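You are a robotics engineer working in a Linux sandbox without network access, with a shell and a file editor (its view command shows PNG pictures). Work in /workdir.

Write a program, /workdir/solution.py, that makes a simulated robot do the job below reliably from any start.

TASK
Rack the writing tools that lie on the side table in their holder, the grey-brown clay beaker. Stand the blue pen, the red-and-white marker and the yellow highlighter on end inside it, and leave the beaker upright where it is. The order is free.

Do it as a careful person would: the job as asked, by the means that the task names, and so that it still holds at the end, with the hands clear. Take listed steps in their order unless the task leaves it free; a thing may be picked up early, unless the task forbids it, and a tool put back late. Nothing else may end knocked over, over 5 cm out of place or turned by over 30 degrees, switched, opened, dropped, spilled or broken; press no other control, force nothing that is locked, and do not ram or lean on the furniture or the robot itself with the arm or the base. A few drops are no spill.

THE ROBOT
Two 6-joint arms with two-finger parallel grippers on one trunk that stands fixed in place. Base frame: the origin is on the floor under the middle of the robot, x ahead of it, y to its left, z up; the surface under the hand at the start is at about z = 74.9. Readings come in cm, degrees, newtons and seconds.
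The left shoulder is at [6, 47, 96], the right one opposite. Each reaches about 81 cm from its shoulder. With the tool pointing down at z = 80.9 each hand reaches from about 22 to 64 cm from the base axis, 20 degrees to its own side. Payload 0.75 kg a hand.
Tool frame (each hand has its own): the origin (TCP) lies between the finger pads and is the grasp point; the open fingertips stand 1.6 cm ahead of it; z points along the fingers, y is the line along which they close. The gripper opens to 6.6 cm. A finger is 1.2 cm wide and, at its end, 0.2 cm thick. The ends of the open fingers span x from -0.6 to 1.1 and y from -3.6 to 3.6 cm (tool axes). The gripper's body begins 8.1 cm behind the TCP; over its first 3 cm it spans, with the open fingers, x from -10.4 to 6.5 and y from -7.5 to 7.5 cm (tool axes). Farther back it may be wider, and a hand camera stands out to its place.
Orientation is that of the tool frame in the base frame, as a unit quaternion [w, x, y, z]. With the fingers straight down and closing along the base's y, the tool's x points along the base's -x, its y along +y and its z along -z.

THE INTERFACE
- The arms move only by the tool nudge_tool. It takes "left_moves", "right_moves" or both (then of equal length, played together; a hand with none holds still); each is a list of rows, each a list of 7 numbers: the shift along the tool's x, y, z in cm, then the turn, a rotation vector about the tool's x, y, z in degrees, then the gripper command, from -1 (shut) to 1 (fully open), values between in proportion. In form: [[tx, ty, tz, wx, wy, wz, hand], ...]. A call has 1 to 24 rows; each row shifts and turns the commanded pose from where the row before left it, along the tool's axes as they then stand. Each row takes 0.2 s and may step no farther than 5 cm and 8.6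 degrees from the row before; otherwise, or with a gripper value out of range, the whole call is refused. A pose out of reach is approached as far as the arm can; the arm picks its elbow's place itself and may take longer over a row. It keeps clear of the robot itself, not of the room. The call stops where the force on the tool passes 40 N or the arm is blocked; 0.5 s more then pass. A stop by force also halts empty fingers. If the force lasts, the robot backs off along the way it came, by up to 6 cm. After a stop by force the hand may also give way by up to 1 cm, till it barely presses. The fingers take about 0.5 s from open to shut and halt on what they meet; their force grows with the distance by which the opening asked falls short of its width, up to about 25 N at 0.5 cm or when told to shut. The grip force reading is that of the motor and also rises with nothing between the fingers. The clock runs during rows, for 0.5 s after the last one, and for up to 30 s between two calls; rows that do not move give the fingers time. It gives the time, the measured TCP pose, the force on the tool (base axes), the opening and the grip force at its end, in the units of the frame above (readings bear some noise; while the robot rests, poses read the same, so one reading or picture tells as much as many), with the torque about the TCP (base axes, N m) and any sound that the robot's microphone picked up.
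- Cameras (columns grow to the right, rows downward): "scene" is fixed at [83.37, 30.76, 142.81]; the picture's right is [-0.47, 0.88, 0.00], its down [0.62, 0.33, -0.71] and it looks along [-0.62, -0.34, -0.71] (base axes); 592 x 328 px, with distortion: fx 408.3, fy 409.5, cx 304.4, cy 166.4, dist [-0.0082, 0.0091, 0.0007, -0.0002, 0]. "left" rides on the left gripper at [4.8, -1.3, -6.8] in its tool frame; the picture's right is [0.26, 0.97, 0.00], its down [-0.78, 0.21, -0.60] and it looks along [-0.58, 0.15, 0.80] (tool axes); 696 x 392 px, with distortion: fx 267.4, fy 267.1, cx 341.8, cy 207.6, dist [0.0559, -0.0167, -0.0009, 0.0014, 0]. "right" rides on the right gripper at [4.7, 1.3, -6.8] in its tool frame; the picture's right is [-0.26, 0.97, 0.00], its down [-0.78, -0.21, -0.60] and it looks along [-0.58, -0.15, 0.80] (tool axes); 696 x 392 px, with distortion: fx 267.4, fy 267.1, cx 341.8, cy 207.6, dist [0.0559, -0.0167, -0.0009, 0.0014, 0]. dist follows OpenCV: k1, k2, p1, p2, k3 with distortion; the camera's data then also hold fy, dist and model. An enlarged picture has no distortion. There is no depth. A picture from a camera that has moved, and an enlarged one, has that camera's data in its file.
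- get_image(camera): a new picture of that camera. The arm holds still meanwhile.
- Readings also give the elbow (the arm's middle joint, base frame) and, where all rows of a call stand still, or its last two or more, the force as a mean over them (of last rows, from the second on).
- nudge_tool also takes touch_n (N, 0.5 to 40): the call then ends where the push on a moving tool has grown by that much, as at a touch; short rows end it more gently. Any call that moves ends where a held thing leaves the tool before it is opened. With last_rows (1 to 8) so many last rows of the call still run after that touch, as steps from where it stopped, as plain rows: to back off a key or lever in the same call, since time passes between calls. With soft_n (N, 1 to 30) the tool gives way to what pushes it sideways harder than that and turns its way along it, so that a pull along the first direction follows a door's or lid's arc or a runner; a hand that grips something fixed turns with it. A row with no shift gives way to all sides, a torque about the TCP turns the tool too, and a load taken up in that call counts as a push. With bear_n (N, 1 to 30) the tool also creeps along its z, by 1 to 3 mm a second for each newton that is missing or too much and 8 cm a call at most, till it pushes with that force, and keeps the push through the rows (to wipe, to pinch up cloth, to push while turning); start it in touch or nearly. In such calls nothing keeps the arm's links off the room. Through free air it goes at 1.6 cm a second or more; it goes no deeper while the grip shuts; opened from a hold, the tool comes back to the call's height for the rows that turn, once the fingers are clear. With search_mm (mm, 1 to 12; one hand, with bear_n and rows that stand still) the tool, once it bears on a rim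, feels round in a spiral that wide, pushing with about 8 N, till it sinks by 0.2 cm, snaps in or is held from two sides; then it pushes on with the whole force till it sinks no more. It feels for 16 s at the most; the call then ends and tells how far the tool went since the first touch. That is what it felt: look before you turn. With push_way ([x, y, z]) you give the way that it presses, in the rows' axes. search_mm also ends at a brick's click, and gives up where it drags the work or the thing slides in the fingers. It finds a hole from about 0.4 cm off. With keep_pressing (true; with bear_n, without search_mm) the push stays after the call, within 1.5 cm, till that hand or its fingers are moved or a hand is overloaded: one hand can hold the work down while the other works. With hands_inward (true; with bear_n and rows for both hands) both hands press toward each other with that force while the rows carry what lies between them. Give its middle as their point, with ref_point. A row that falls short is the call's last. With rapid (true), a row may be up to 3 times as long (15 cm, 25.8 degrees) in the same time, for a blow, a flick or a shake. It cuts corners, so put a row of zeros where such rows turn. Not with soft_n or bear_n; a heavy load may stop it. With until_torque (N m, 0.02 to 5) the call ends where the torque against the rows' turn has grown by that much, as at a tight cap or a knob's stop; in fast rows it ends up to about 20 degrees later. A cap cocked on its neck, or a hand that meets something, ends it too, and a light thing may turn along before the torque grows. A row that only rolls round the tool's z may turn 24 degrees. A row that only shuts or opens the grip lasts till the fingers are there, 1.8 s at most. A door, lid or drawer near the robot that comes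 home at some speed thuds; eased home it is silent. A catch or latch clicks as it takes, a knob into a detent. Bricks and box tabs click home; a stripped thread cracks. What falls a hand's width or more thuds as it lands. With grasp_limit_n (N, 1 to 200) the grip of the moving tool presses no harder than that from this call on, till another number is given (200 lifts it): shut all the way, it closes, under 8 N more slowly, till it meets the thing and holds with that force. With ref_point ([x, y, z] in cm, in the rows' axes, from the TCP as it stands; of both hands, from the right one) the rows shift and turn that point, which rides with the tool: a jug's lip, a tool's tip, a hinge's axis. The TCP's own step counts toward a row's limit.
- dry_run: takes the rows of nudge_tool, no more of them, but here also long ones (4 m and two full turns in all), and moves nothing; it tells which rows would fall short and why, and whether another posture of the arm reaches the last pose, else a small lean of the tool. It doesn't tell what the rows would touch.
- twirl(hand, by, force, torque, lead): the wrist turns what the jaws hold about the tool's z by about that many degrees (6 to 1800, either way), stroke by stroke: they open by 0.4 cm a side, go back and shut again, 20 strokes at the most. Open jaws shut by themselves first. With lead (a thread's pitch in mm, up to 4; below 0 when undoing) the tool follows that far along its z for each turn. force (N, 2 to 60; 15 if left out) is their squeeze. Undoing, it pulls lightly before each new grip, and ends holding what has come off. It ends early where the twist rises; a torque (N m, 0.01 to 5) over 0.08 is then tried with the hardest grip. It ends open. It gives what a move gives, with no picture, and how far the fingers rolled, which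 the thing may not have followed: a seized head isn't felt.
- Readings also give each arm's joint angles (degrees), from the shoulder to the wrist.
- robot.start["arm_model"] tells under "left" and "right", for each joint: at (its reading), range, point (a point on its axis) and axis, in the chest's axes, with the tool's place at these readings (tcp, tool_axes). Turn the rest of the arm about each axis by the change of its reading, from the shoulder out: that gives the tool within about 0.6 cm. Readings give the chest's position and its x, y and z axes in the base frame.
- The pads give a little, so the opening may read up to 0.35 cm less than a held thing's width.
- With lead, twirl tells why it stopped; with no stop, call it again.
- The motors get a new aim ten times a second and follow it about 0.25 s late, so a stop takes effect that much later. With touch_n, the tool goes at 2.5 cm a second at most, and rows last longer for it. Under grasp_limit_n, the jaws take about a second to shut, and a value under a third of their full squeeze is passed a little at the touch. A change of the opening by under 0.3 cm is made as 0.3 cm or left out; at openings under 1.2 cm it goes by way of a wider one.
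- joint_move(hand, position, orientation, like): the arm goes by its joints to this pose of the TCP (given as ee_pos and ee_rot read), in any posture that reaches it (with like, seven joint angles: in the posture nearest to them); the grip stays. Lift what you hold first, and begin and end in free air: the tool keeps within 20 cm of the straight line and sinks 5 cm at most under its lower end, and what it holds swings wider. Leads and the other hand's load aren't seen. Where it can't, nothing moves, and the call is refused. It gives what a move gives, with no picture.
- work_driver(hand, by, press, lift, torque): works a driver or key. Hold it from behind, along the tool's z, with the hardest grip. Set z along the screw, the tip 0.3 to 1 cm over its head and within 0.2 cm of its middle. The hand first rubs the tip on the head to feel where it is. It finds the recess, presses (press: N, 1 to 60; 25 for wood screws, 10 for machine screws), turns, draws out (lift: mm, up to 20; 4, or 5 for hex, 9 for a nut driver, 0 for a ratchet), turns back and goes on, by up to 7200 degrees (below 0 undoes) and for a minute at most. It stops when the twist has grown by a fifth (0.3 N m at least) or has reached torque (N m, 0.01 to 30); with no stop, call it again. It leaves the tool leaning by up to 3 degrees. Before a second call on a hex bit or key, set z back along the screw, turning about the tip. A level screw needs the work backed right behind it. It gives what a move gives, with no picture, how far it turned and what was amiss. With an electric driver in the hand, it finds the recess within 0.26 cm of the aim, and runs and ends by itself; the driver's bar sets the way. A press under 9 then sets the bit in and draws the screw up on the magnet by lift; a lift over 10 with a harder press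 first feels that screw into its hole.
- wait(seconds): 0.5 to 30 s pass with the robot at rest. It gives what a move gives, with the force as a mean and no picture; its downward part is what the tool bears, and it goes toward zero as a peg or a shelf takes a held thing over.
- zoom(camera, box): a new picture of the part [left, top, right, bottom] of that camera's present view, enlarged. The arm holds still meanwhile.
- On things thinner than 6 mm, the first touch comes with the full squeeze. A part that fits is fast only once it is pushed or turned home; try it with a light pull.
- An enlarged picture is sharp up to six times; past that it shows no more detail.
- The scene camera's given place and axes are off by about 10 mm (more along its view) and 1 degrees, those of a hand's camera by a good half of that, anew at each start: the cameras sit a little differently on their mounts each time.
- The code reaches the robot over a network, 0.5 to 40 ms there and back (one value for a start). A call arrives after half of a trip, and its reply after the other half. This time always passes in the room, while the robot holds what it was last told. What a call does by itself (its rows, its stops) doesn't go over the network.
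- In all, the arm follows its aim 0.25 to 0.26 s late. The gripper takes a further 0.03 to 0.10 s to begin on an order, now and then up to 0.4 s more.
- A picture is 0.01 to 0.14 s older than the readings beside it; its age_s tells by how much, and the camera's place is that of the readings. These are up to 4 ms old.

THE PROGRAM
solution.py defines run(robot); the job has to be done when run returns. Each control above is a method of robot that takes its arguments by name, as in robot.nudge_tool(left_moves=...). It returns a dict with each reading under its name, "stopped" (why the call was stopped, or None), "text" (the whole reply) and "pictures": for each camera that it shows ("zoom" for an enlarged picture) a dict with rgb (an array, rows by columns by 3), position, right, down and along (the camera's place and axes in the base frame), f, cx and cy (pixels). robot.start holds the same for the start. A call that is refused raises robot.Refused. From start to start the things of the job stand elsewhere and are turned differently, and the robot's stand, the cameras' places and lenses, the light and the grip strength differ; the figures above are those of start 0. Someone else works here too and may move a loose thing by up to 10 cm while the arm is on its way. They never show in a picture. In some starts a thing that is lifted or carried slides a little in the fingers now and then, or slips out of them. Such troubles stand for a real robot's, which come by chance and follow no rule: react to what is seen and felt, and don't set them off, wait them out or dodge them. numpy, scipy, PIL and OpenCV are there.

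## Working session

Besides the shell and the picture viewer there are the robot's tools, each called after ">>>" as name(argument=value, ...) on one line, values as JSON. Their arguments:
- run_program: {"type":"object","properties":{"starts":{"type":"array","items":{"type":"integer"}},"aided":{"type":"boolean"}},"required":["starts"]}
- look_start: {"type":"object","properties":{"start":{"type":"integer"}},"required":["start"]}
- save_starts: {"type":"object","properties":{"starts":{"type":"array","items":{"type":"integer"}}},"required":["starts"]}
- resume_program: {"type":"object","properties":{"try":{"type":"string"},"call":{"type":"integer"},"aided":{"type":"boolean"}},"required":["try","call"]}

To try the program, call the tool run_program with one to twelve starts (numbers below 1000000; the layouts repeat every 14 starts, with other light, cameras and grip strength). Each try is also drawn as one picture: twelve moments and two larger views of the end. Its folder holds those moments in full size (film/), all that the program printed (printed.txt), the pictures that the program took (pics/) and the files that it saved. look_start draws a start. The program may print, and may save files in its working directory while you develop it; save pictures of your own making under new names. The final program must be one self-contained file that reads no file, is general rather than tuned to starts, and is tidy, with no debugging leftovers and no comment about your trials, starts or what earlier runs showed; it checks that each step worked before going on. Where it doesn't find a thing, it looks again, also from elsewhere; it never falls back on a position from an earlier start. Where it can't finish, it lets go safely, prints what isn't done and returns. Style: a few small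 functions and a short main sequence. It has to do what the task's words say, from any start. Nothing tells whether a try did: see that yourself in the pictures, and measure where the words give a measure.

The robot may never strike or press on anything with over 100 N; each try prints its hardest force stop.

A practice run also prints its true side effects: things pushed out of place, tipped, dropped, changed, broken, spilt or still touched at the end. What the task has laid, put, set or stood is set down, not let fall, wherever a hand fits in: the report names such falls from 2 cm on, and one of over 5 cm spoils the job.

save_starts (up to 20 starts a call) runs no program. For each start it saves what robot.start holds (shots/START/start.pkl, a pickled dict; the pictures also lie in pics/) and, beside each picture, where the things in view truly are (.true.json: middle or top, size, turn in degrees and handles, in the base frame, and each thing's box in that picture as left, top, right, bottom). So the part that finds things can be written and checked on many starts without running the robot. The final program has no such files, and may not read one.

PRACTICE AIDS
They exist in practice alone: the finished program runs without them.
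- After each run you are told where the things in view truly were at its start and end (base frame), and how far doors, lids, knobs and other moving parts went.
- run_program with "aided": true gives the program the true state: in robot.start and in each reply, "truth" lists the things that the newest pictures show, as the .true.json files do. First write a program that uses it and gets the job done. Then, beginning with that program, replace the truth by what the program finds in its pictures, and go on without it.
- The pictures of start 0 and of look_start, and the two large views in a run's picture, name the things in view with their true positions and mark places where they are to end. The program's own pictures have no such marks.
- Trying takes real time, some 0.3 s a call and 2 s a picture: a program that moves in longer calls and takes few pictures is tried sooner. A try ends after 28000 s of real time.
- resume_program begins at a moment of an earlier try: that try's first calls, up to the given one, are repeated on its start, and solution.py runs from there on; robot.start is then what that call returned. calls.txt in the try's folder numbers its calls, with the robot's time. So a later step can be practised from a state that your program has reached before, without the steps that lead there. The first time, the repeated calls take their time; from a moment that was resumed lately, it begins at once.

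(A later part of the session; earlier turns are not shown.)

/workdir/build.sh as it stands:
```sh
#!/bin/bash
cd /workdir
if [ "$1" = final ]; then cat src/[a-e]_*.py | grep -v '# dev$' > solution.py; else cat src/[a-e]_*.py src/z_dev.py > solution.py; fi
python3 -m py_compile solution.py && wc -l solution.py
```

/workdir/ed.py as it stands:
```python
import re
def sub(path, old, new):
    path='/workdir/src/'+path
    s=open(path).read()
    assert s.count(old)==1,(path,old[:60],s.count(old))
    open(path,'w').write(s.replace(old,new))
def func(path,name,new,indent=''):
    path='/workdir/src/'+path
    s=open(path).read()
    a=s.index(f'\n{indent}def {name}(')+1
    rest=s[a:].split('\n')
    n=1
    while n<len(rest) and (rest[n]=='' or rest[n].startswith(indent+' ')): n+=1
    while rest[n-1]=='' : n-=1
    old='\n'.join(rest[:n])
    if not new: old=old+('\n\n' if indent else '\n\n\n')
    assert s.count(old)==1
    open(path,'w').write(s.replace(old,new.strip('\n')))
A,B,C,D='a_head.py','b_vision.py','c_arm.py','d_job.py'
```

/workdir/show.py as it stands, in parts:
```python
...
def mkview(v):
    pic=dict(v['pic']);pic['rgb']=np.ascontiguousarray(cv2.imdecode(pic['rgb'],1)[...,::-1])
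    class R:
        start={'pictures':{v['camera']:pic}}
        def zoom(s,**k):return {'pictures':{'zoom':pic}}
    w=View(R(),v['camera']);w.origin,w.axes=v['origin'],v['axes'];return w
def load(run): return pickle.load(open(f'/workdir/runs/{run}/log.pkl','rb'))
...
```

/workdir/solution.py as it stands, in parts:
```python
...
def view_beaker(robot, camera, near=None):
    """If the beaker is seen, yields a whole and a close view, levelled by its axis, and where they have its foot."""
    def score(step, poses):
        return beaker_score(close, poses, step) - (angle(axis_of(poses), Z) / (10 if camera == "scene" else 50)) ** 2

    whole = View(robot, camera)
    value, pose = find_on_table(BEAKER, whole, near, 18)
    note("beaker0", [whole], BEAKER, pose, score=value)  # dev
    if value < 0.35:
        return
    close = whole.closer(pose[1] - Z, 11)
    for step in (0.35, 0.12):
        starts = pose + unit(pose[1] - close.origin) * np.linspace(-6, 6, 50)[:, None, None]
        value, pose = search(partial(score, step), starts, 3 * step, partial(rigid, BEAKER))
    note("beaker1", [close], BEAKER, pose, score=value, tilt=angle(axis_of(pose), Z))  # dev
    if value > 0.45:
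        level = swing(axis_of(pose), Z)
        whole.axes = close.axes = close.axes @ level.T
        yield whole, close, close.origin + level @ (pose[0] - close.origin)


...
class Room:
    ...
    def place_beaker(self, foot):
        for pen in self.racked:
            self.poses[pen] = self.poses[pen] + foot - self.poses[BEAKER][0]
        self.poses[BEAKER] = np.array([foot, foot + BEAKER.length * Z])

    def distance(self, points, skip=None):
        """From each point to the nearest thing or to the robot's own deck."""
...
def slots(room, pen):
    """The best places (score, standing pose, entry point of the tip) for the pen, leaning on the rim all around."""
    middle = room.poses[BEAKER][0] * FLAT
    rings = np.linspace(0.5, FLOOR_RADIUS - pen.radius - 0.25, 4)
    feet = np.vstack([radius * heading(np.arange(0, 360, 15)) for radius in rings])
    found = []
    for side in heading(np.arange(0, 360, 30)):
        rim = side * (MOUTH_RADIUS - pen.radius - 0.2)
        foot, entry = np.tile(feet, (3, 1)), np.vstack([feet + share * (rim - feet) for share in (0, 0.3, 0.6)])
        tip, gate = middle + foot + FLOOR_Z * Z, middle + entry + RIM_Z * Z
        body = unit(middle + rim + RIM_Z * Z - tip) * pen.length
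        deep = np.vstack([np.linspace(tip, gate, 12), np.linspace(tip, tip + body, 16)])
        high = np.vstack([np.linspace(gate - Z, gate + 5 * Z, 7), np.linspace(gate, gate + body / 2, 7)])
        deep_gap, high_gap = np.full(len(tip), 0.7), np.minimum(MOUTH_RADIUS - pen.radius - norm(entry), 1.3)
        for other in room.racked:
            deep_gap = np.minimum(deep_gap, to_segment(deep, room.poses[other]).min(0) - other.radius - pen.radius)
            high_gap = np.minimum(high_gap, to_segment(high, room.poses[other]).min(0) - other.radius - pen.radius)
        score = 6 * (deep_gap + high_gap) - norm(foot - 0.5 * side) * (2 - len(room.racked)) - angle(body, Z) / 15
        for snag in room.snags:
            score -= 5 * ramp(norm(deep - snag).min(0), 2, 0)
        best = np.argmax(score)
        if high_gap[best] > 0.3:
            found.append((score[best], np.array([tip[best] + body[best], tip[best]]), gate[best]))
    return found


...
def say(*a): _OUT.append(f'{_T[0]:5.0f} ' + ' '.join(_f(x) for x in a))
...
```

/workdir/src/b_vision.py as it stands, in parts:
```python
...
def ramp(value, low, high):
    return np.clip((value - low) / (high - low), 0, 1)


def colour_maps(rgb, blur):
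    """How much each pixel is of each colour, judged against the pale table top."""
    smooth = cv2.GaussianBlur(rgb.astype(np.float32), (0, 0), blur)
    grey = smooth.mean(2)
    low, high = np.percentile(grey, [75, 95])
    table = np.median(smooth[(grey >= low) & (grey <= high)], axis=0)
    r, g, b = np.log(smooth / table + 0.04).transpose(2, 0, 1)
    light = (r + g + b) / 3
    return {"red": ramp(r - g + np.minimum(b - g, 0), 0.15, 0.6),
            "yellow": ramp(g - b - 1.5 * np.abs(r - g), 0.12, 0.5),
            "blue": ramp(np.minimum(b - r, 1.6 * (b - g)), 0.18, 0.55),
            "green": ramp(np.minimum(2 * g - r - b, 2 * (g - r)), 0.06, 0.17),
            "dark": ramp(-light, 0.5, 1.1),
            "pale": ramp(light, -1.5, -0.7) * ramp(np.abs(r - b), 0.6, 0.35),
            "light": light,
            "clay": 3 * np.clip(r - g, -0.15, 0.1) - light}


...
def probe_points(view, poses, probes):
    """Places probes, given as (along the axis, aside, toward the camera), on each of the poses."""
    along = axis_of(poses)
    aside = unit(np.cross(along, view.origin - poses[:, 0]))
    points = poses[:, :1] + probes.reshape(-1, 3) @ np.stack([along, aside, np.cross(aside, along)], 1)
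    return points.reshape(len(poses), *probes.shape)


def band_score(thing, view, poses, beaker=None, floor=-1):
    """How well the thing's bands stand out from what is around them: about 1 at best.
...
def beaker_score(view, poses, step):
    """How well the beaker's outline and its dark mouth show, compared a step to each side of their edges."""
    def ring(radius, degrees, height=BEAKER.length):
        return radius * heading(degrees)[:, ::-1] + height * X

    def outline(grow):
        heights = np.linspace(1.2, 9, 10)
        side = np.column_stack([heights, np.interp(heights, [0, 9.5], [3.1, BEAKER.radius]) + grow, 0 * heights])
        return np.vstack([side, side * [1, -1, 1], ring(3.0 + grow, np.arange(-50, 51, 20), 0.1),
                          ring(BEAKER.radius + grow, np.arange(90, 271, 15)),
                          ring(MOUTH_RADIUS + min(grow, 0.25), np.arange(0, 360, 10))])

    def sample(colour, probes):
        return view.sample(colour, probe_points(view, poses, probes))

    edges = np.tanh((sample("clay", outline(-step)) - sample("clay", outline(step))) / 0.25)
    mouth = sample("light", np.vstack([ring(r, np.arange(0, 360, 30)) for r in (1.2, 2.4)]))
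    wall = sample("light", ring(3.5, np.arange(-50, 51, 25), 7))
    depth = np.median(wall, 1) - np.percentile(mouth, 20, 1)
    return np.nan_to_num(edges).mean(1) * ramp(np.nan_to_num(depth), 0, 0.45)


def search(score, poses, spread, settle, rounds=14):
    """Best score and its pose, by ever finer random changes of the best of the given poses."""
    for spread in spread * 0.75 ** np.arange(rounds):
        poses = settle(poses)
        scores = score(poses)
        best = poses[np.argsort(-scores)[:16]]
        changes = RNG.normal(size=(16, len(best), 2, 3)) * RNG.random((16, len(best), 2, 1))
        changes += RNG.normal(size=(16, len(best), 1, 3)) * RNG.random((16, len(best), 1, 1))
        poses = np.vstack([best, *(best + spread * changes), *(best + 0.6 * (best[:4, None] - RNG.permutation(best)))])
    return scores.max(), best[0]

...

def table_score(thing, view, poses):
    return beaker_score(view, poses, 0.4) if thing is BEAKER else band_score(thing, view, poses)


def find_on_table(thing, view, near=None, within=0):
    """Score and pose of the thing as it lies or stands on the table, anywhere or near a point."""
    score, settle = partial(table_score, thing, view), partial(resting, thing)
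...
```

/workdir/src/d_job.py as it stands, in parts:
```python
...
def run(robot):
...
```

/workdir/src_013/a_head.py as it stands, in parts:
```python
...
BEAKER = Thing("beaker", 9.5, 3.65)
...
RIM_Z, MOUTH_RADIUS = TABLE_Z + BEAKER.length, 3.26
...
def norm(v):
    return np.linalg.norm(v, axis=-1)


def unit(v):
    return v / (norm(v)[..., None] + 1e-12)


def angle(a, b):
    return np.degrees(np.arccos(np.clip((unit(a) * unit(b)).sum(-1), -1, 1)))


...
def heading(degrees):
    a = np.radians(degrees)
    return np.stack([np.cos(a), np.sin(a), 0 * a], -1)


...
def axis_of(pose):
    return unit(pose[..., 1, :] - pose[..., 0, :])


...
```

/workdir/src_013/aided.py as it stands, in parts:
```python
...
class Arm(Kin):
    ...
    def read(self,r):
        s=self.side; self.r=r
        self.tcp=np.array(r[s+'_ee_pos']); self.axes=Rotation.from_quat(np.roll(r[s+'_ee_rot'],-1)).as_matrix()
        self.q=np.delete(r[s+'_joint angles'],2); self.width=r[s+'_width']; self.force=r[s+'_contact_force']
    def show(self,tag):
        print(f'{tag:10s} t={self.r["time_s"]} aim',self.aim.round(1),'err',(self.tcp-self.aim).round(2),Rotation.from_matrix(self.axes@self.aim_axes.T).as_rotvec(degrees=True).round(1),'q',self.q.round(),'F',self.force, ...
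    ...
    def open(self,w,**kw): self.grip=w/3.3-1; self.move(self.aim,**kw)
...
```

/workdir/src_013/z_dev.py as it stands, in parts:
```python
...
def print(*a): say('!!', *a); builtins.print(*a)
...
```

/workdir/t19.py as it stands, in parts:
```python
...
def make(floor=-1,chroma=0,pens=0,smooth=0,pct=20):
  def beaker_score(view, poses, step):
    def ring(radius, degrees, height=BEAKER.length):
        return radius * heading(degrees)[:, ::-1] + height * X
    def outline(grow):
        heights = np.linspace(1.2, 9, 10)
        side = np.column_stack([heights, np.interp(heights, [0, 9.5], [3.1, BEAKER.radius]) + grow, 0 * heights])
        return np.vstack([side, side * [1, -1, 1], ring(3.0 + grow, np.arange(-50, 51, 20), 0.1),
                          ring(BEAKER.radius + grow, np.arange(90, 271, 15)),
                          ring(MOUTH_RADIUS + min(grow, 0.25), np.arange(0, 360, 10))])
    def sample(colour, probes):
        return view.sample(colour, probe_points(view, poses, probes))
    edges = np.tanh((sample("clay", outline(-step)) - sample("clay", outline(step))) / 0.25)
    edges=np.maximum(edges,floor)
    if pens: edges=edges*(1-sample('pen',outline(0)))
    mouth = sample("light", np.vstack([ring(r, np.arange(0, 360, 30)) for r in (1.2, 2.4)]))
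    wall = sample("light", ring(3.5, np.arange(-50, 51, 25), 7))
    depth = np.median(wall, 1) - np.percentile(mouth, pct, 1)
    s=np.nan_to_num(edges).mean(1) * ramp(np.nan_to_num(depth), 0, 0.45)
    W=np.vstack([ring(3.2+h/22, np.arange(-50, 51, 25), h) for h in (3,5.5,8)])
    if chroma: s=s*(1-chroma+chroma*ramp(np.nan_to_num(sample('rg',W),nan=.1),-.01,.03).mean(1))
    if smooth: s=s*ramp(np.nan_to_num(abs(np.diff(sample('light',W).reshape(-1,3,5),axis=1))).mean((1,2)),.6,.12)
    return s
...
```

View /workdir/pics/a.png

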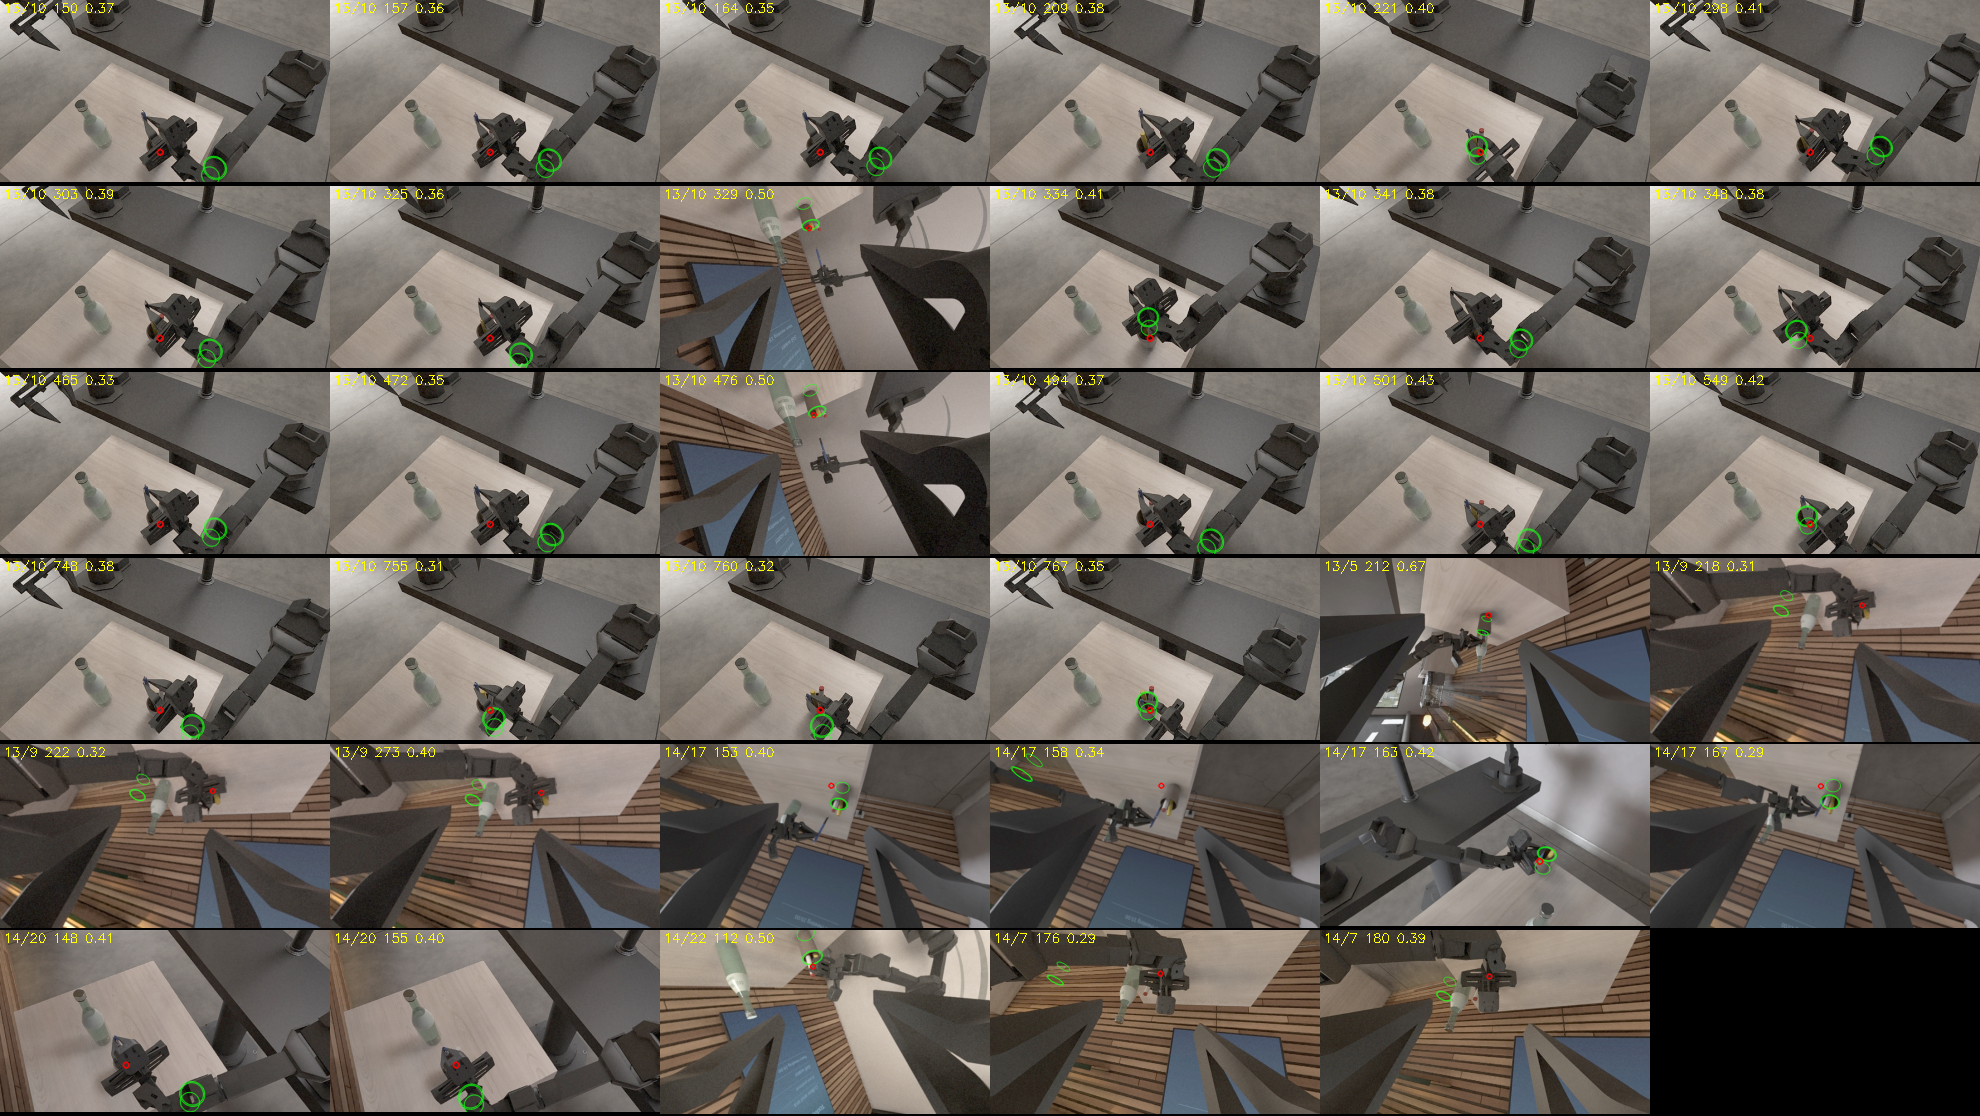

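```bash
cd /workdir && rm -rf src_014 && cp -r src src_014 && cat > e3.py <<'E'
from ed import *
sub(B,'''    edges = np.tanh((sample("clay", outline(-step)) - sample("clay", outline(step))) / 0.25)
    mouth = sample("light", np.vstack([ring(r, np.arange(0, 360, 30)) for r in (1.2, 2.4)]))
    wall = sample("light", ring(3.5, np.arange(-50, 51, 25), 7))
    depth = np.median(wall, 1) - np.percentile(mouth, 20, 1)
    return np.nan_to_num(edges).mean(1) * ramp(np.nan_to_num(depth), 0, 0.45)
''','''    wall = np.array([ring(3.4, np.arange(-50, 51, 25), height) for height in (2.5, 4.7, 7)])
    mouth = np.vstack([ring(radius, np.arange(0, 360, 30)) for radius in (1.2, 2.4)])
    edges = np.fmax(np.tanh((sample("clay", outline(-step)) - sample("clay", outline(step))) / 0.25), 0).mean(1)
    depth = np.nan_to_num(np.median(sample("light", wall[-1]), 1) - np.percentile(sample("light", mouth), 15, 1))
    rough = np.nan_to_num(abs(np.diff(sample("light", wall), axis=1))).mean((1, 2))
    grey = np.nan_to_num(sample("grey", wall)).mean((1, 2))
    return edges * ramp(depth, 0, 0.45) * ramp(rough, 0.6, 0.15) * (1 - 0.7 * grey)
''')
sub(B,'''    """How well the beaker's outline and its dark mouth show, compared a step to each side of their edges."""''','''    """How well the beaker's outline (compared a step to each side), its dark mouth and its even, brown wall show."""''')
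sub(B,'''            "light": light,
''','''            "grey": ramp(g - r, -0.02, 0.02),
            "light": light,
''')
E
python3 e3.py && cat > t21.py <<'E'
exec(open('show.py').read().split("if __name__")[0])
from multiprocessing import Pool
cv2.setNumThreads(1)
def fine(close,pose,camera):
    def score(step, poses):
        return beaker_score(close, poses, step) - (angle(axis_of(poses), Z) / (10 if camera == "scene" else 50)) ** 2
    for step in (0.35, 0.12):
        starts = pose + unit(pose[1] - close.origin) * np.linspace(-6, 6, 50)[:, None, None]
        value, pose = search(partial(score, step), starts, 3 * step, partial(rigid, BEAKER))
    return value,pose
def job(run):
    L=load(run[5:]);o=[];f=[]
    ref=np.median([e['pose'].mean(0)-e['truth']['clay beaker']['centre'] for e in L if e['tag']=='beaker0' and e['views'][0]['camera']=='scene' and e['kw']['score']>.65],0)
    for i,e in enumerate(L):
        if e['tag']=='beaker0' and (e['kw']['score']<.68 or '014' in run):
            w=mkview(e['views'][0]);t=np.array(e['truth']['clay beaker']['centre'])
            s,p=find_on_table(BEAKER,w);d=p.mean(0)-t
            ok=norm(d-ref)<2 if w.camera=='scene' else norm(d)<11
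            if e['kw']['score']<.68:o.append((w.camera=='scene',s,ok))
            if '014' in run and norm(p[0]-e['pose'][0])<4 and L[i+1]['tag']=='beaker1':
                n=L[i+1];v,q=fine(mkview(n['views'][0]),p,w.camera);f.append((w.camera=='scene',i,v,n['kw']['score'],*(q[1]-t),*(n['pose'][1]-t),angle(axis_of(q),axis_of(n['pose']))))
    f=np.array(f);s=f[f[:,0]>0];h=f[f[:,0]==0]
    print(run[5:],'scene sd new',s[:,4:7].std(0).round(2),'old',s[:,7:10].std(0).round(2),'min',s[:,2].min().round(2),s[:,3].min().round(2),'| hand d',np.percentile(norm(h[:,4:7]-h[:,7:10]),[50,90,100]).round(1),np.percentile(h[:,10],[50,90]).round(1),'low',[(int(r[1]+1),r[2].round(2).item(),r[3].round(2).item()) for r in f if r[2]<.58],flush=True)
    return o
with Pool(2) as P: a=np.array(sum(P.map(job,sorted(glob.glob('runs/01[34]_*'))[::-1],1),[]) if 0 else sum(P.map(job,sorted(glob.glob('runs/014_*')),1),[]))
for c in (1,0):
    b=a[a[:,0]==c];ok=b[:,2]>0;print(len(b),ok.sum(),np.sort(b[ok,1])[:6].round(2),'bad',np.sort(b[~ok,1])[::-1].round(2))
E
time OMP_NUM_THREADS=1 python3 t21.py
```

```text
014_start15 scene sd new [0.56 0.15 0.98] old [0.22 0.05 0.44] min 0.7 0.76 | hand d [0.1 0.3 0.8] [0.3 0.9] low []
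014_start10 scene sd new [0.95 0.84 3.29] old [0.66 0.62 2.92] min 0.44 0.54 | hand d [0.1 1.1 2. ] [0.4 5. ] low [(159, 0.49, 0.54), (166, 0.54, 0.69), (177, 0.53, 0.6), (185, 0.44, 0.69)]
014_start16 scene sd new [0.63 0.73 0.89] old [0.57 0.68 0.81] min 0.57 0.5 | hand d [0.1 0.3 0.4] [0.3 0.9] low [(157, 0.57, 0.5)]
014_start17 scene sd new [0.13 0.32 0.46] old [0.16 0.37 0.55] min 0.66 0.58 | hand d [0.3 2.4 4. ] [0.7 3.3] low []
014_start18 scene sd new [0.03 0.13 0.15] old [0.05 0.32 0.35] min 0.85 0.84 | hand d [0.2 0.8 1.5] [0.4 2.9] low []
014_start19 scene sd new [0.46 0.66 1.37] old [0.16 0.26 0.6 ] min 0.64 0.76 | hand d [0.1 2.  2.3] [0.7 3.1] low []
014_start21 scene sd new [0.05 0.53 0.48] old [0.06 0.66 0.6 ] min 0.62 0.5 | hand d [0.2 0.9 4.2] [0.5 3.4] low []
014_start20 scene sd new [2.75 1.34 2.42] old [3.14 0.23 1.52] min 0.3 0.39 | hand d [ 0.1  0.9 12.3] [0.4 2.1] low [(103, 0.47, 0.6), (149, 0.3, 0.39)]
014_start23 scene sd new [0.21 0.42 0.63] old [0.08 0.2  0.34] min 0.68 0.68 | hand d [0.1 0.3 1. ] [0.3 1.7] low []
014_start22 scene sd new [0.13 0.19 0.24] old [0.09 0.14 0.18] min 0.72 0.73 | hand d [0.1 0.4 1.1] [0.1 1.3] low []
014_start3 scene sd new [0.22 0.35 0.49] old [0.47 0.4  0.52] min 0.47 0.35 | hand d [0.3 1.2 4.3] [1.1 3.8] low [(103, 0.51, 0.46), (152, 0.47, 0.35)]
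014_start7 scene sd new [1.1  0.1  2.54] old [0.67 0.04 1.84] min 0.47 0.7 | hand d [0.2 1.4 4.6] [0.7 3.5] low [(33, 0.52, 0.7), (90, 0.56, 0.81), (95, 0.51, 0.78), (100, 0.51, 0.73), (107, 0.53, 0.8), (138, 0.5, 0.76), (143, 0.51, 0.72), (148, 0.49, 0.71), (153, 0.49, 0.72), (158, 0.5, 0.71), (163, 0.48, 0.71), (168, 0.5, 0.73), (173, 0.49, 0.7), (185, 0.47, 0.73)]
27 24 [0.47 0.54 0.54 0.6  0.62 0.63] bad [0.56 0.44 0.44]
60 53 [0.43 0.47 0.56 0.58 0.58 0.59] bad [0.56 0.49 0.43 0.41 0.41 0.37 0.26]
real	0m56.552s
user	1m48.899s
sys	0m1.327s
```

```bash
cd /workdir && cp src_014/b_vision.py src/ && cat > e3.py <<'E'
from ed import *
func(B,'beaker_score','''
def ring(radius, degrees, height=BEAKER.length):
    """Probes around a thing's axis; 0 degrees is toward the camera."""
    return radius * heading(degrees)[:, ::-1] + height * X


def beaker_score(view, poses, step, floor=-1):
    """How well the beaker's outline and its dark mouth show, compared a step to each side of their edges."""
    def outline(grow):
        heights = np.linspace(1.2, 9, 10)
        side = np.column_stack([heights, np.interp(heights, [0, 9.5], [3.1, BEAKER.radius]) + grow, 0 * heights])
        return np.vstack([side, side * [1, -1, 1], ring(3.0 + grow, np.arange(-50, 51, 20), 0.1),
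                          ring(BEAKER.radius + grow, np.arange(90, 271, 15)),
                          ring(MOUTH_RADIUS + min(grow, 0.25), np.arange(0, 360, 10))])

    def sample(colour, probes):
        return view.sample(colour, probe_points(view, poses, probes))

    edges = np.tanh((sample("clay", outline(-step)) - sample("clay", outline(step))) / 0.25)
    mouth = sample("light", np.vstack([ring(r, np.arange(0, 360, 30)) for r in (1.2, 2.4)]))
    depth = np.median(sample("light", ring(3.5, np.arange(-50, 51, 25), 7)), 1) - np.percentile(mouth, 15, 1)
    return np.maximum(np.nan_to_num(edges), floor).mean(1) * ramp(np.nan_to_num(depth), 0, 0.45)


def wall_score(view, poses):
    """How even and brown the beaker's wall is, which tells it from the robot's grey limbs."""
    wall = probe_points(view, poses, np.array([ring(3.4, np.arange(-50, 51, 25), z) for z in (2.5, 4.7, 7)]))
    rough = np.nan_to_num(abs(np.diff(view.sample("light", wall), axis=1))).mean((1, 2))
    return ramp(rough, 0.6, 0.15) * (1 - 0.6 * np.nan_to_num(view.sample("grey", wall)).mean((1, 2)))
''')
func(B,'table_score','''
def table_score(thing, view, poses):
    if thing is BEAKER:
        return beaker_score(view, poses, 0.4, floor=0) * wall_score(view, poses)
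    return band_score(thing, view, poses)
''')
sub(B,'''            "light": light,
''','''            "grey": ramp(g - r, -0.02, 0.02),
            "light": light,
''')
E
python3 e3.py && sed -i "s/if e\['kw'\]\['score'\]<.68:o.append/o.append/; s/\[:6\].round/[:20].round/" t21.py && OMP_NUM_THREADS=1 python3 t21.py
```

```text
014_start15 scene sd new [0.22 0.05 0.43] old [0.22 0.05 0.44] min 0.76 0.76 | hand d [0.1 0.3 1.3] [0.2 2.1] low []
014_start10 scene sd new [0.65 0.62 2.75] old [0.66 0.62 2.92] min 0.53 0.54 | hand d [0.1 0.7 1.2] [0.2 1.7] low [(156, 0.53, 0.56), (159, 0.53, 0.54), (171, 0.55, 0.56), (182, 0.56, 0.56), (187, 0.54, 0.54)]
014_start16 scene sd new [0.4  0.45 0.55] old [0.57 0.68 0.81] min 0.53 0.5 | hand d [0.  0.3 0.4] [0.1 0.5] low [(157, 0.53, 0.5)]
014_start17 scene sd new [0.16 0.35 0.51] old [0.16 0.37 0.55] min 0.58 0.58 | hand d [0.2 1.  2.4] [0.4 2.4] low [(110, 0.54, 0.54), (177, 0.55, 0.56)]
014_start18 scene sd new [0.03 0.2  0.24] old [0.05 0.32 0.35] min 0.86 0.84 | hand d [0.1 1.7 2. ] [0.3 2.3] low []
014_start19 scene sd new [0.18 0.29 0.69] old [0.16 0.26 0.6 ] min 0.75 0.76 | hand d [0.1 2.2 2.9] [0.2 2.5] low []
014_start21 scene sd new [0.04 0.33 0.33] old [0.06 0.66 0.6 ] min 0.54 0.5 | hand d [0.2 1.1 4.3] [0.3 3.4] low [(53, 0.54, 0.59), (113, 0.55, 0.56), (155, 0.58, 0.58), (160, 0.57, 0.58), (165, 0.54, 0.56), (170, 0.57, 0.58)]
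014_start20 scene sd new [2.92 0.38 1.49] old [2.93 0.58 1.72] min 0.37 0.39 | hand d [ 0.1  0.6 12.1] [0.2 1.7] low [(91, 0.53, 0.45), (149, 0.37, 0.39), (210, 0.52, 0.51)]
014_start23 scene sd new [0.08 0.19 0.33] old [0.08 0.2  0.34] min 0.7 0.68 | hand d [0.  0.4 1.3] [0.2 2. ] low []
014_start22 scene sd new [0.54 1.03 1.06] old [0.09 0.14 0.18] min 0.55 0.73 | hand d [0.1 0.3 2. ] [0.2 1.4] low [(109, 0.55, 0.73)]
014_start3 scene sd new [0.19 0.37 0.46] old [0.47 0.4  0.52] min 0.38 0.35 | hand d [0.2 0.7 4.5] [0.2 2.1] low [(103, 0.4, 0.46), (140, 0.54, 0.54), (152, 0.38, 0.35), (165, 0.53, 0.25)]
014_start7 scene sd new [0.18 0.04 0.53] old [0.67 0.04 1.84] min 0.7 0.7 | hand d [0.1 1.5 4.8] [0.3 3.2] low []
206 201 [0.45 0.47 0.54 0.54 0.57 0.57 0.58 0.59 0.62 0.63 0.63 0.63 0.63 0.63
 0.64 0.65 0.65 0.65 0.65 0.66] bad [0.57 0.51 0.46 0.46 0.46]
281 273 [0.41 0.46 0.47 0.47 0.48 0.57 0.59 0.59 0.59 0.59 0.6  0.61 0.61 0.62
 0.62 0.62 0.62 0.62 0.63 0.63] bad [0.57 0.49 0.43 0.41 0.41 0.4  0.36 0.35]
```

```bash
cd /workdir && cat > e4.py <<'E'
from ed import *
sub(B,"    if value < 0.35:\n        return\n","    if value < 0.44:\n        return\n")
sub(D,"MOUTH_RADIUS - pen.radius - 0.2)","MOUTH_RADIUS - pen.radius - 0.35)")
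E
python3 e4.py; cat > fake_moves.txt <<'E'


_FR = np.random.default_rng()
def _fake(room, thing):
    """Test only: shifts the belief, which to the program is the same as the thing having been moved."""
    if thing not in room.poses: return
    for _ in range(50):
        d = heading(_FR.uniform(0, 360)) * _FR.uniform(3, 10)
        old = room.poses.pop(thing); keep = {p: room.poses.pop(p) for p in room.racked}
        gap = room.distance(np.linspace(*(old + d), 8)).min(); room.poses[thing] = old; room.poses.update(keep)
        if gap > thing.radius + 1: break
    say('!! FAKE', thing.name, d)
    if thing is BEAKER: room.place_beaker(old[0] + d)
    else: room.poses[thing] = old + d
    s, p = room.sightings.get(thing, (0, None))
    if p is not None: room.sightings[thing] = s, p + d
_N = Counter()
_put, _enter = put_away, rack
def put_away(room, pen):
    _N[pen] += 1
    if _N[pen] == 1 and _FR.random() < .7: _fake(room, pen)
    _put(room, pen)
_chk = check_undisturbed
def check_undisturbed(room):
    import sys
    _chk(room)
    f = sys._getframe(1)
    if f.f_code.co_name == 'rack':
        k = f.f_locals['pen'], 'r'; _N[k] += 1
        if _N[k] == 1 and _FR.random() < .7: _fake(room, BEAKER)
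E
./build.sh && cat fake_moves.txt >> solution.py
```

```text
1153 solution.py
```

>>> run_program(starts=[24,25,26,27,28,29,30,31,32,33,34,35], aided=true)

```text
start 24: the program ran to its end; ended at 303 s after 426 calls; force stops 0; side effects: none; picture: runs/015_start24/film.png
truly, at the start (base frame, cm): pen middle [42.8, -3.1, 75.4], turned 29.0 degrees; clay beaker middle [49.3, 15.1, 79.6], turned 104.0 degrees; marker pen middle [31.1, 2.0, 75.8], turned -67.0 degrees; highlighter middle [40.2, 25.0, 75.7], turned 170.0 degrees; lid middle [55.9, -5.7, 101.2], turned -20.0 degrees; glass water bottle middle [55.9, -5.7, 88.3], turned -20.0 degrees
truly, at the end (base frame, cm): pen middle [48.4, 14.5, 81.7], turned 56.0 degrees; clay beaker middle [49.3, 15.1, 79.6], turned 105.0 degrees; marker pen middle [47.3, 15.3, 82.3], turned 54.0 degrees; highlighter middle [50.7, 14.8, 81.5], turned 25.0 degrees; lid middle [55.9, -5.7, 101.2], turned -20.0 degrees; glass water bottle middle [55.9, -5.7, 88.3], turned -20.0 degrees
Setback: the marker is not where it was.
Setback: the pen is not where it was.
Setback: the pen met something on its way into the beaker.
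The pen, the marker and the highlighter stand in the beaker.

start 25: the program ran to its end; ended at 298 s after 440 calls; force stops 0; side effects: none; picture: runs/015_start25/film.png
truly, at the start (base frame, cm): pen middle [45.5, -8.2, 75.4], turned 18.0 degrees; clay beaker middle [46.1, 0.2, 79.6], turned 176.0 degrees; marker pen middle [32.5, 4.7, 75.8], turned -39.0 degrees; highlighter middle [41.7, 17.6, 75.7], turned 24.0 degrees; lid middle [60.9, -23.7, 101.2], turned -20.0 degrees; glass water bottle middle [60.9, -23.7, 88.3], turned -20.0 degrees
truly, at the end (base frame, cm): pen middle [46.0, -0.9, 81.7], turned 111.0 degrees; clay beaker middle [46.1, 0.2, 79.6], turned 175.0 degrees; marker pen middle [47.6, -0.2, 82.2], turned 16.0 degrees; highlighter middle [46.7, 1.5, 81.7], turned 31.0 degrees; lid middle [60.9, -23.7, 101.2], turned -20.0 degrees; glass water bottle middle [60.9, -23.7, 88.3], turned -20.0 degrees
Setback: the highlighter is not where it was.
Setback: the beaker is not where it was.
Setback: the marker is not where it was.
Setback: the beaker is not where it was.
Setback: the pen is not where it was.
Setback: the beaker is not where it was.
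The pen, the marker and the highlighter stand in the beaker.

start 26: the program ran to its end; ended at 271 s after 387 calls; force stops 0; side effects: none; picture: runs/015_start26/film.png
truly, at the start (base frame, cm): pen middle [39.9, -6.9, 75.4], turned 71.0 degrees; clay beaker middle [43.7, 10.5, 79.6], turned 136.0 degrees; marker pen middle [25.3, 8.7, 75.8], turned -70.0 degrees; highlighter middle [36.9, 22.4, 75.7], turned -135.0 degrees; lid middle [55.9, -5.4, 101.2], turned -20.0 degrees; glass water bottle middle [55.9, -5.4, 88.3], turned -20.0 degrees
truly, at the end (base frame, cm): pen middle [44.3, 12.3, 81.9], turned -56.0 degrees; clay beaker middle [43.6, 10.4, 79.6], turned 114.0 degrees; marker pen middle [44.1, 9.5, 81.9], turned -85.0 degrees; highlighter middle [41.9, 9.5, 81.7], turned 38.0 degrees; lid middle [55.9, -5.4, 101.2], turned -20.0 degrees; glass water bottle middle [55.9, -5.4, 88.3], turned -20.0 degrees
Setback: the beaker is not where it was.
Setback: the beaker is not where it was.
Setback: the pen is not where it was.
The pen, the marker and the highlighter stand in the beaker.

start 27: the program ran to its end; ended at 265 s after 401 calls; force stops 0; side effects: none; picture: runs/015_start27/film.png
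truly, at the start (base frame, cm): pen middle [47.0, -12.5, 75.4], turned 1.0 degrees; clay beaker middle [44.1, 3.0, 79.6], turned 177.0 degrees; marker pen middle [31.1, -2.5, 75.8], turned -99.0 degrees; highlighter middle [43.3, 14.5, 75.7], turned 1.0 degrees; lid middle [60.9, -13.9, 101.2], turned -20.0 degrees; glass water bottle middle [60.9, -13.9, 88.3], turned -20.0 degrees
truly, at the end (base frame, cm): pen middle [42.6, 3.3, 81.8], turned -77.0 degrees; clay beaker middle [43.9, 2.6, 79.6], turned -177.0 degrees; marker pen middle [44.5, 0.5, 82.3], turned -99.0 degrees; highlighter middle [44.5, 4.3, 81.7], turned -118.0 degrees; lid middle [60.9, -13.9, 101.2], turned -20.0 degrees
Setback: the highlighter is not where it was.
Setback: the beaker is not where it was.
Setback: the beaker is not where it was.
Setback: the beaker is not where it was.
The pen, the marker and the highlighter stand in the beaker.

start 28: the program ran to its end; ended at 308 s after 403 calls; force stops 0; side effects: none; picture: runs/015_start28/film.png
truly, at the start (base frame, cm): pen middle [40.5, -8.5, 75.4], turned -173.0 degrees; clay beaker middle [54.2, 8.2, 79.6], turned 111.0 degrees; marker pen middle [36.6, 3.2, 75.8], turned -66.0 degrees; highlighter middle [40.4, 16.3, 75.7], turned 11.0 degrees; lid middle [60.9, -13.2, 101.2], turned -20.0 degrees; glass water bottle middle [60.9, -13.2, 88.3], turned -20.0 degrees
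truly, at the end (base frame, cm): pen middle [54.3, 10.8, 82.6], turned 77.0 degrees; clay beaker middle [54.2, 8.2, 79.6], turned 112.0 degrees; marker pen middle [55.8, 6.9, 82.2], turned -96.0 degrees; highlighter middle [52.3, 7.9, 81.7], turned 8.0 degrees; lid middle [60.9, -13.2, 101.2], turned -20.0 degrees; glass water bottle middle [60.9, -13.2, 88.3], turned -20.0 degrees
Setback: the highlighter is not where it was.
Setback: the beaker is not where it was.
Setback: the beaker is not where it was.
Setback: the pen is not where it was.
The pen, the marker and the highlighter stand in the beaker.

start 29: the program ran to its end; ended at 329 s after 452 calls; force stops 0; side effects: none; picture: runs/015_start29/film.png
truly, at the start (base frame, cm): pen middle [50.1, -12.8, 75.4], turned 18.0 degrees; clay beaker middle [54.9, 6.0, 79.6], turned 99.0 degrees; marker pen middle [33.6, -13.5, 75.8], turned -15.0 degrees; highlighter middle [42.3, 12.3, 75.7], turned 44.0 degrees; lid middle [56.1, -22.2, 101.2], turned -20.0 degrees; glass water bottle middle [56.1, -22.2, 88.3], turned -20.0 degrees
truly, at the end (base frame, cm): pen middle [55.3, 4.2, 82.2], turned 88.0 degrees; clay beaker middle [54.9, 5.9, 79.6], turned 101.0 degrees; marker pen middle [53.0, 6.2, 82.3], turned -143.0 degrees; highlighter middle [53.5, 4.7, 81.7], turned 37.0 degrees; lid middle [56.1, -22.2, 101.2], turned -20.0 degrees; glass water bottle middle [56.1, -22.2, 88.3], turned -20.0 degrees
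Setback: the highlighter is not where it was.
Setback: the beaker is not where it was.
Setback: the marker met something on its way into the beaker.
The pen, the marker and the highlighter stand in the beaker.

start 30: the program ran to its end; ended at 289 s after 400 calls; force stops 0; side effects: none; picture: runs/015_start30/film.png
truly, at the start (base frame, cm): pen middle [48.5, -18.4, 75.4], turned -74.0 degrees; clay beaker middle [49.6, 4.5, 79.6], turned 125.0 degrees; marker pen middle [40.0, -2.5, 75.8], turned -98.0 degrees; highlighter middle [62.4, 13.9, 75.7], turned -5.0 degrees; lid middle [69.5, -12.2, 101.2], turned -20.0 degrees; glass water bottle middle [69.5, -12.2, 88.3], turned -20.0 degrees
truly, at the end (base frame, cm): pen middle [49.0, 6.3, 82.3], turned 75.0 degrees; clay beaker middle [49.6, 4.5, 79.6], turned 126.0 degrees; marker pen middle [50.0, 2.3, 82.3], turned -84.0 degrees; highlighter middle [50.2, 6.2, 81.6], turned -111.0 degrees; lid middle [69.5, -12.2, 101.2], turned -20.0 degrees
Setback: the highlighter is not where it was.
Setback: the beaker is not where it was.
Setback: the beaker is not where it was.
Setback: the beaker is not where it was.
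The pen, the marker and the highlighter stand in the beaker.

start 31: the program ran to its end; ended at 389 s after 483 calls; force stops 0; side effects: none; picture: runs/015_start31/film.png
truly, at the start (base frame, cm): pen middle [45.5, -11.0, 75.4], turned 53.0 degrees; clay beaker middle [49.6, 18.5, 79.6], turned -64.0 degrees; marker pen middle [43.4, 4.4, 75.8], turned -47.0 degrees; highlighter middle [35.7, 17.2, 75.7], turned -35.0 degrees; lid middle [65.9, -8.5, 101.2], turned -20.0 degrees; glass water bottle middle [65.9, -8.5, 88.3], turned -20.0 degrees
truly, at the end (base frame, cm): pen middle [48.2, 18.9, 81.8], turned -157.0 degrees; clay beaker middle [49.6, 18.5, 79.6], turned -63.0 degrees; marker pen middle [48.4, 17.1, 82.2], turned -98.0 degrees; highlighter middle [51.4, 18.1, 81.7], turned -28.0 degrees; lid middle [65.9, -8.5, 101.2], turned -20.0 degrees; glass water bottle middle [65.9, -8.5, 88.3], turned -20.0 degrees
Setback: the highlighter is not where it was.
Setback: the beaker is not where it was.
Setback: the marker is not where it was.
Setback: the beaker is not where it was.
Setback: the pen is not where it was.
The pen, the marker and the highlighter stand in the beaker.

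start 32: the program ran to its end; ended at 442 s after 542 calls; force stops 0; side effects: none; picture: runs/015_start32/film.png
truly, at the start (base frame, cm): pen middle [44.4, -28.3, 75.4], turned 63.0 degrees; clay beaker middle [62.7, -1.5, 79.6], turned 69.0 degrees; marker pen middle [35.6, 1.8, 75.8], turned -16.0 degrees; highlighter middle [33.1, 12.1, 75.7], turned -152.0 degrees; lid middle [65.2, -22.2, 101.2], turned -20.0 degrees; glass water bottle middle [65.2, -22.2, 88.3], turned -20.0 degrees
truly, at the end (base frame, cm): pen middle [62.6, -4.1, 82.6], turned -106.0 degrees; clay beaker middle [62.7, -1.5, 79.6], turned 69.0 degrees; marker pen middle [62.9, 0.0, 82.1], turned -58.0 degrees; highlighter middle [60.8, -1.4, 81.7], turned -1.0 degrees; lid middle [65.2, -22.2, 101.2], turned -20.0 degrees; glass water bottle middle [65.2, -22.2, 88.3], turned -20.0 degrees
Setback: the beaker is not where it was.
Setback: the marker is not where it was.
Setback: a pose is out of reach.
Setback: no way into the beaker for the marker.
Setback: no way into the beaker for the marker.
Setback: no way into the beaker for the marker.
Setback: the pen is not where it was.
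The pen, the marker and the highlighter stand in the beaker.

start 33: the program ran to its end; ended at 258 s after 383 calls; force stops 0; side effects: none; picture: runs/015_start33/film.png
truly, at the start (base frame, cm): pen middle [50.2, -14.1, 75.4], turned 180.0 degrees; clay beaker middle [57.7, -5.5, 79.6], turned 147.0 degrees; marker pen middle [31.2, -11.9, 75.8], turned -92.0 degrees; highlighter middle [52.1, 10.8, 75.7], turned -15.0 degrees; lid middle [65.2, -22.2, 101.2], turned -20.0 degrees; glass water bottle middle [65.2, -22.2, 88.3], turned -20.0 degrees
truly, at the end (base frame, cm): pen middle [58.6, -6.6, 81.8], turned -92.0 degrees; clay beaker middle [57.7, -5.5, 79.6], turned 147.0 degrees; marker pen middle [56.4, -6.1, 82.2], turned 175.0 degrees; highlighter middle [56.2, -4.2, 81.7], turned -44.0 degrees; lid middle [65.2, -22.2, 101.2], turned -20.0 degrees; glass water bottle middle [65.2, -22.2, 88.3], turned -20.0 degrees
Setback: no way into the beaker for the highlighter.
Setback: the pen is not where it was.
The pen, the marker and the highlighter stand in the beaker.

start 34: the program ran to its end; ended at 310 s after 414 calls; force stops 0; side effects: none; picture: runs/015_start34/film.png
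truly, at the start (base frame, cm): pen middle [38.9, -2.8, 75.4], turned -47.0 degrees; clay beaker middle [61.9, 14.6, 79.6], turned -17.0 degrees; marker pen middle [41.4, 14.2, 75.8], turned -10.0 degrees; highlighter middle [50.0, 25.6, 75.7], turned 6.0 degrees; lid middle [65.9, -1.9, 101.2], turned -20.0 degrees; glass water bottle middle [65.9, -1.9, 88.3], turned -20.0 degrees
truly, at the end (base frame, cm): pen middle [59.5, 15.6, 82.6], turned -48.0 degrees; clay beaker middle [61.9, 14.6, 79.6], turned -17.0 degrees; marker pen middle [61.9, 13.4, 82.3], turned 9.0 degrees; highlighter middle [61.9, 16.4, 81.7], turned -87.0 degrees; lid middle [65.9, -1.9, 101.2], turned -20.0 degrees; glass water bottle middle [65.9, -1.9, 88.3], turned -20.0 degrees
Setback: the highlighter is not where it was.
Setback: the pen is not where it was.
Setback: the beaker is not where it was.
The pen, the marker and the highlighter stand in the beaker.

start 35: the program ran to its end; ended at 440 s after 564 calls; force stops 0; side effects: none; picture: runs/015_start35/film.png
truly, at the start (base frame, cm): pen middle [31.4, -14.0, 75.4], turned -73.0 degrees; clay beaker middle [55.8, -13.5, 79.6], turned -112.0 degrees; marker pen middle [41.6, -10.3, 75.8], turned 40.0 degrees; highlighter middle [39.5, 6.4, 75.7], turned -112.0 degrees; lid middle [55.9, -24.2, 101.2], turned -20.0 degrees; glass water bottle middle [55.9, -24.2, 88.3], turned -20.0 degrees
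truly, at the end (base frame, cm): pen middle [56.5, -15.1, 81.9], turned -107.0 degrees; clay beaker middle [55.6, -13.6, 79.6], turned -116.0 degrees; marker pen middle [54.9, -15.1, 82.2], turned 8.0 degrees; highlighter middle [55.6, -12.6, 81.3], turned -127.0 degrees; lid middle [55.9, -24.2, 101.2], turned -20.0 degrees; glass water bottle middle [55.9, -24.2, 88.3], turned -20.0 degrees
Setback: the highlighter is not where it was.
Setback: the beaker is not where it was.
Setback: no way into the beaker for the highlighter.
Setback: the marker is not where it was.
Setback: the beaker is not where it was.
Setback: the pen is not where it was.
Setback: no way into the beaker for the pen.
Setback: no way into the beaker for the pen.
Setback: no way into the beaker for the pen.
Setback: no way into the beaker for the pen.
The pen, the marker and the highlighter stand in the beaker.
```

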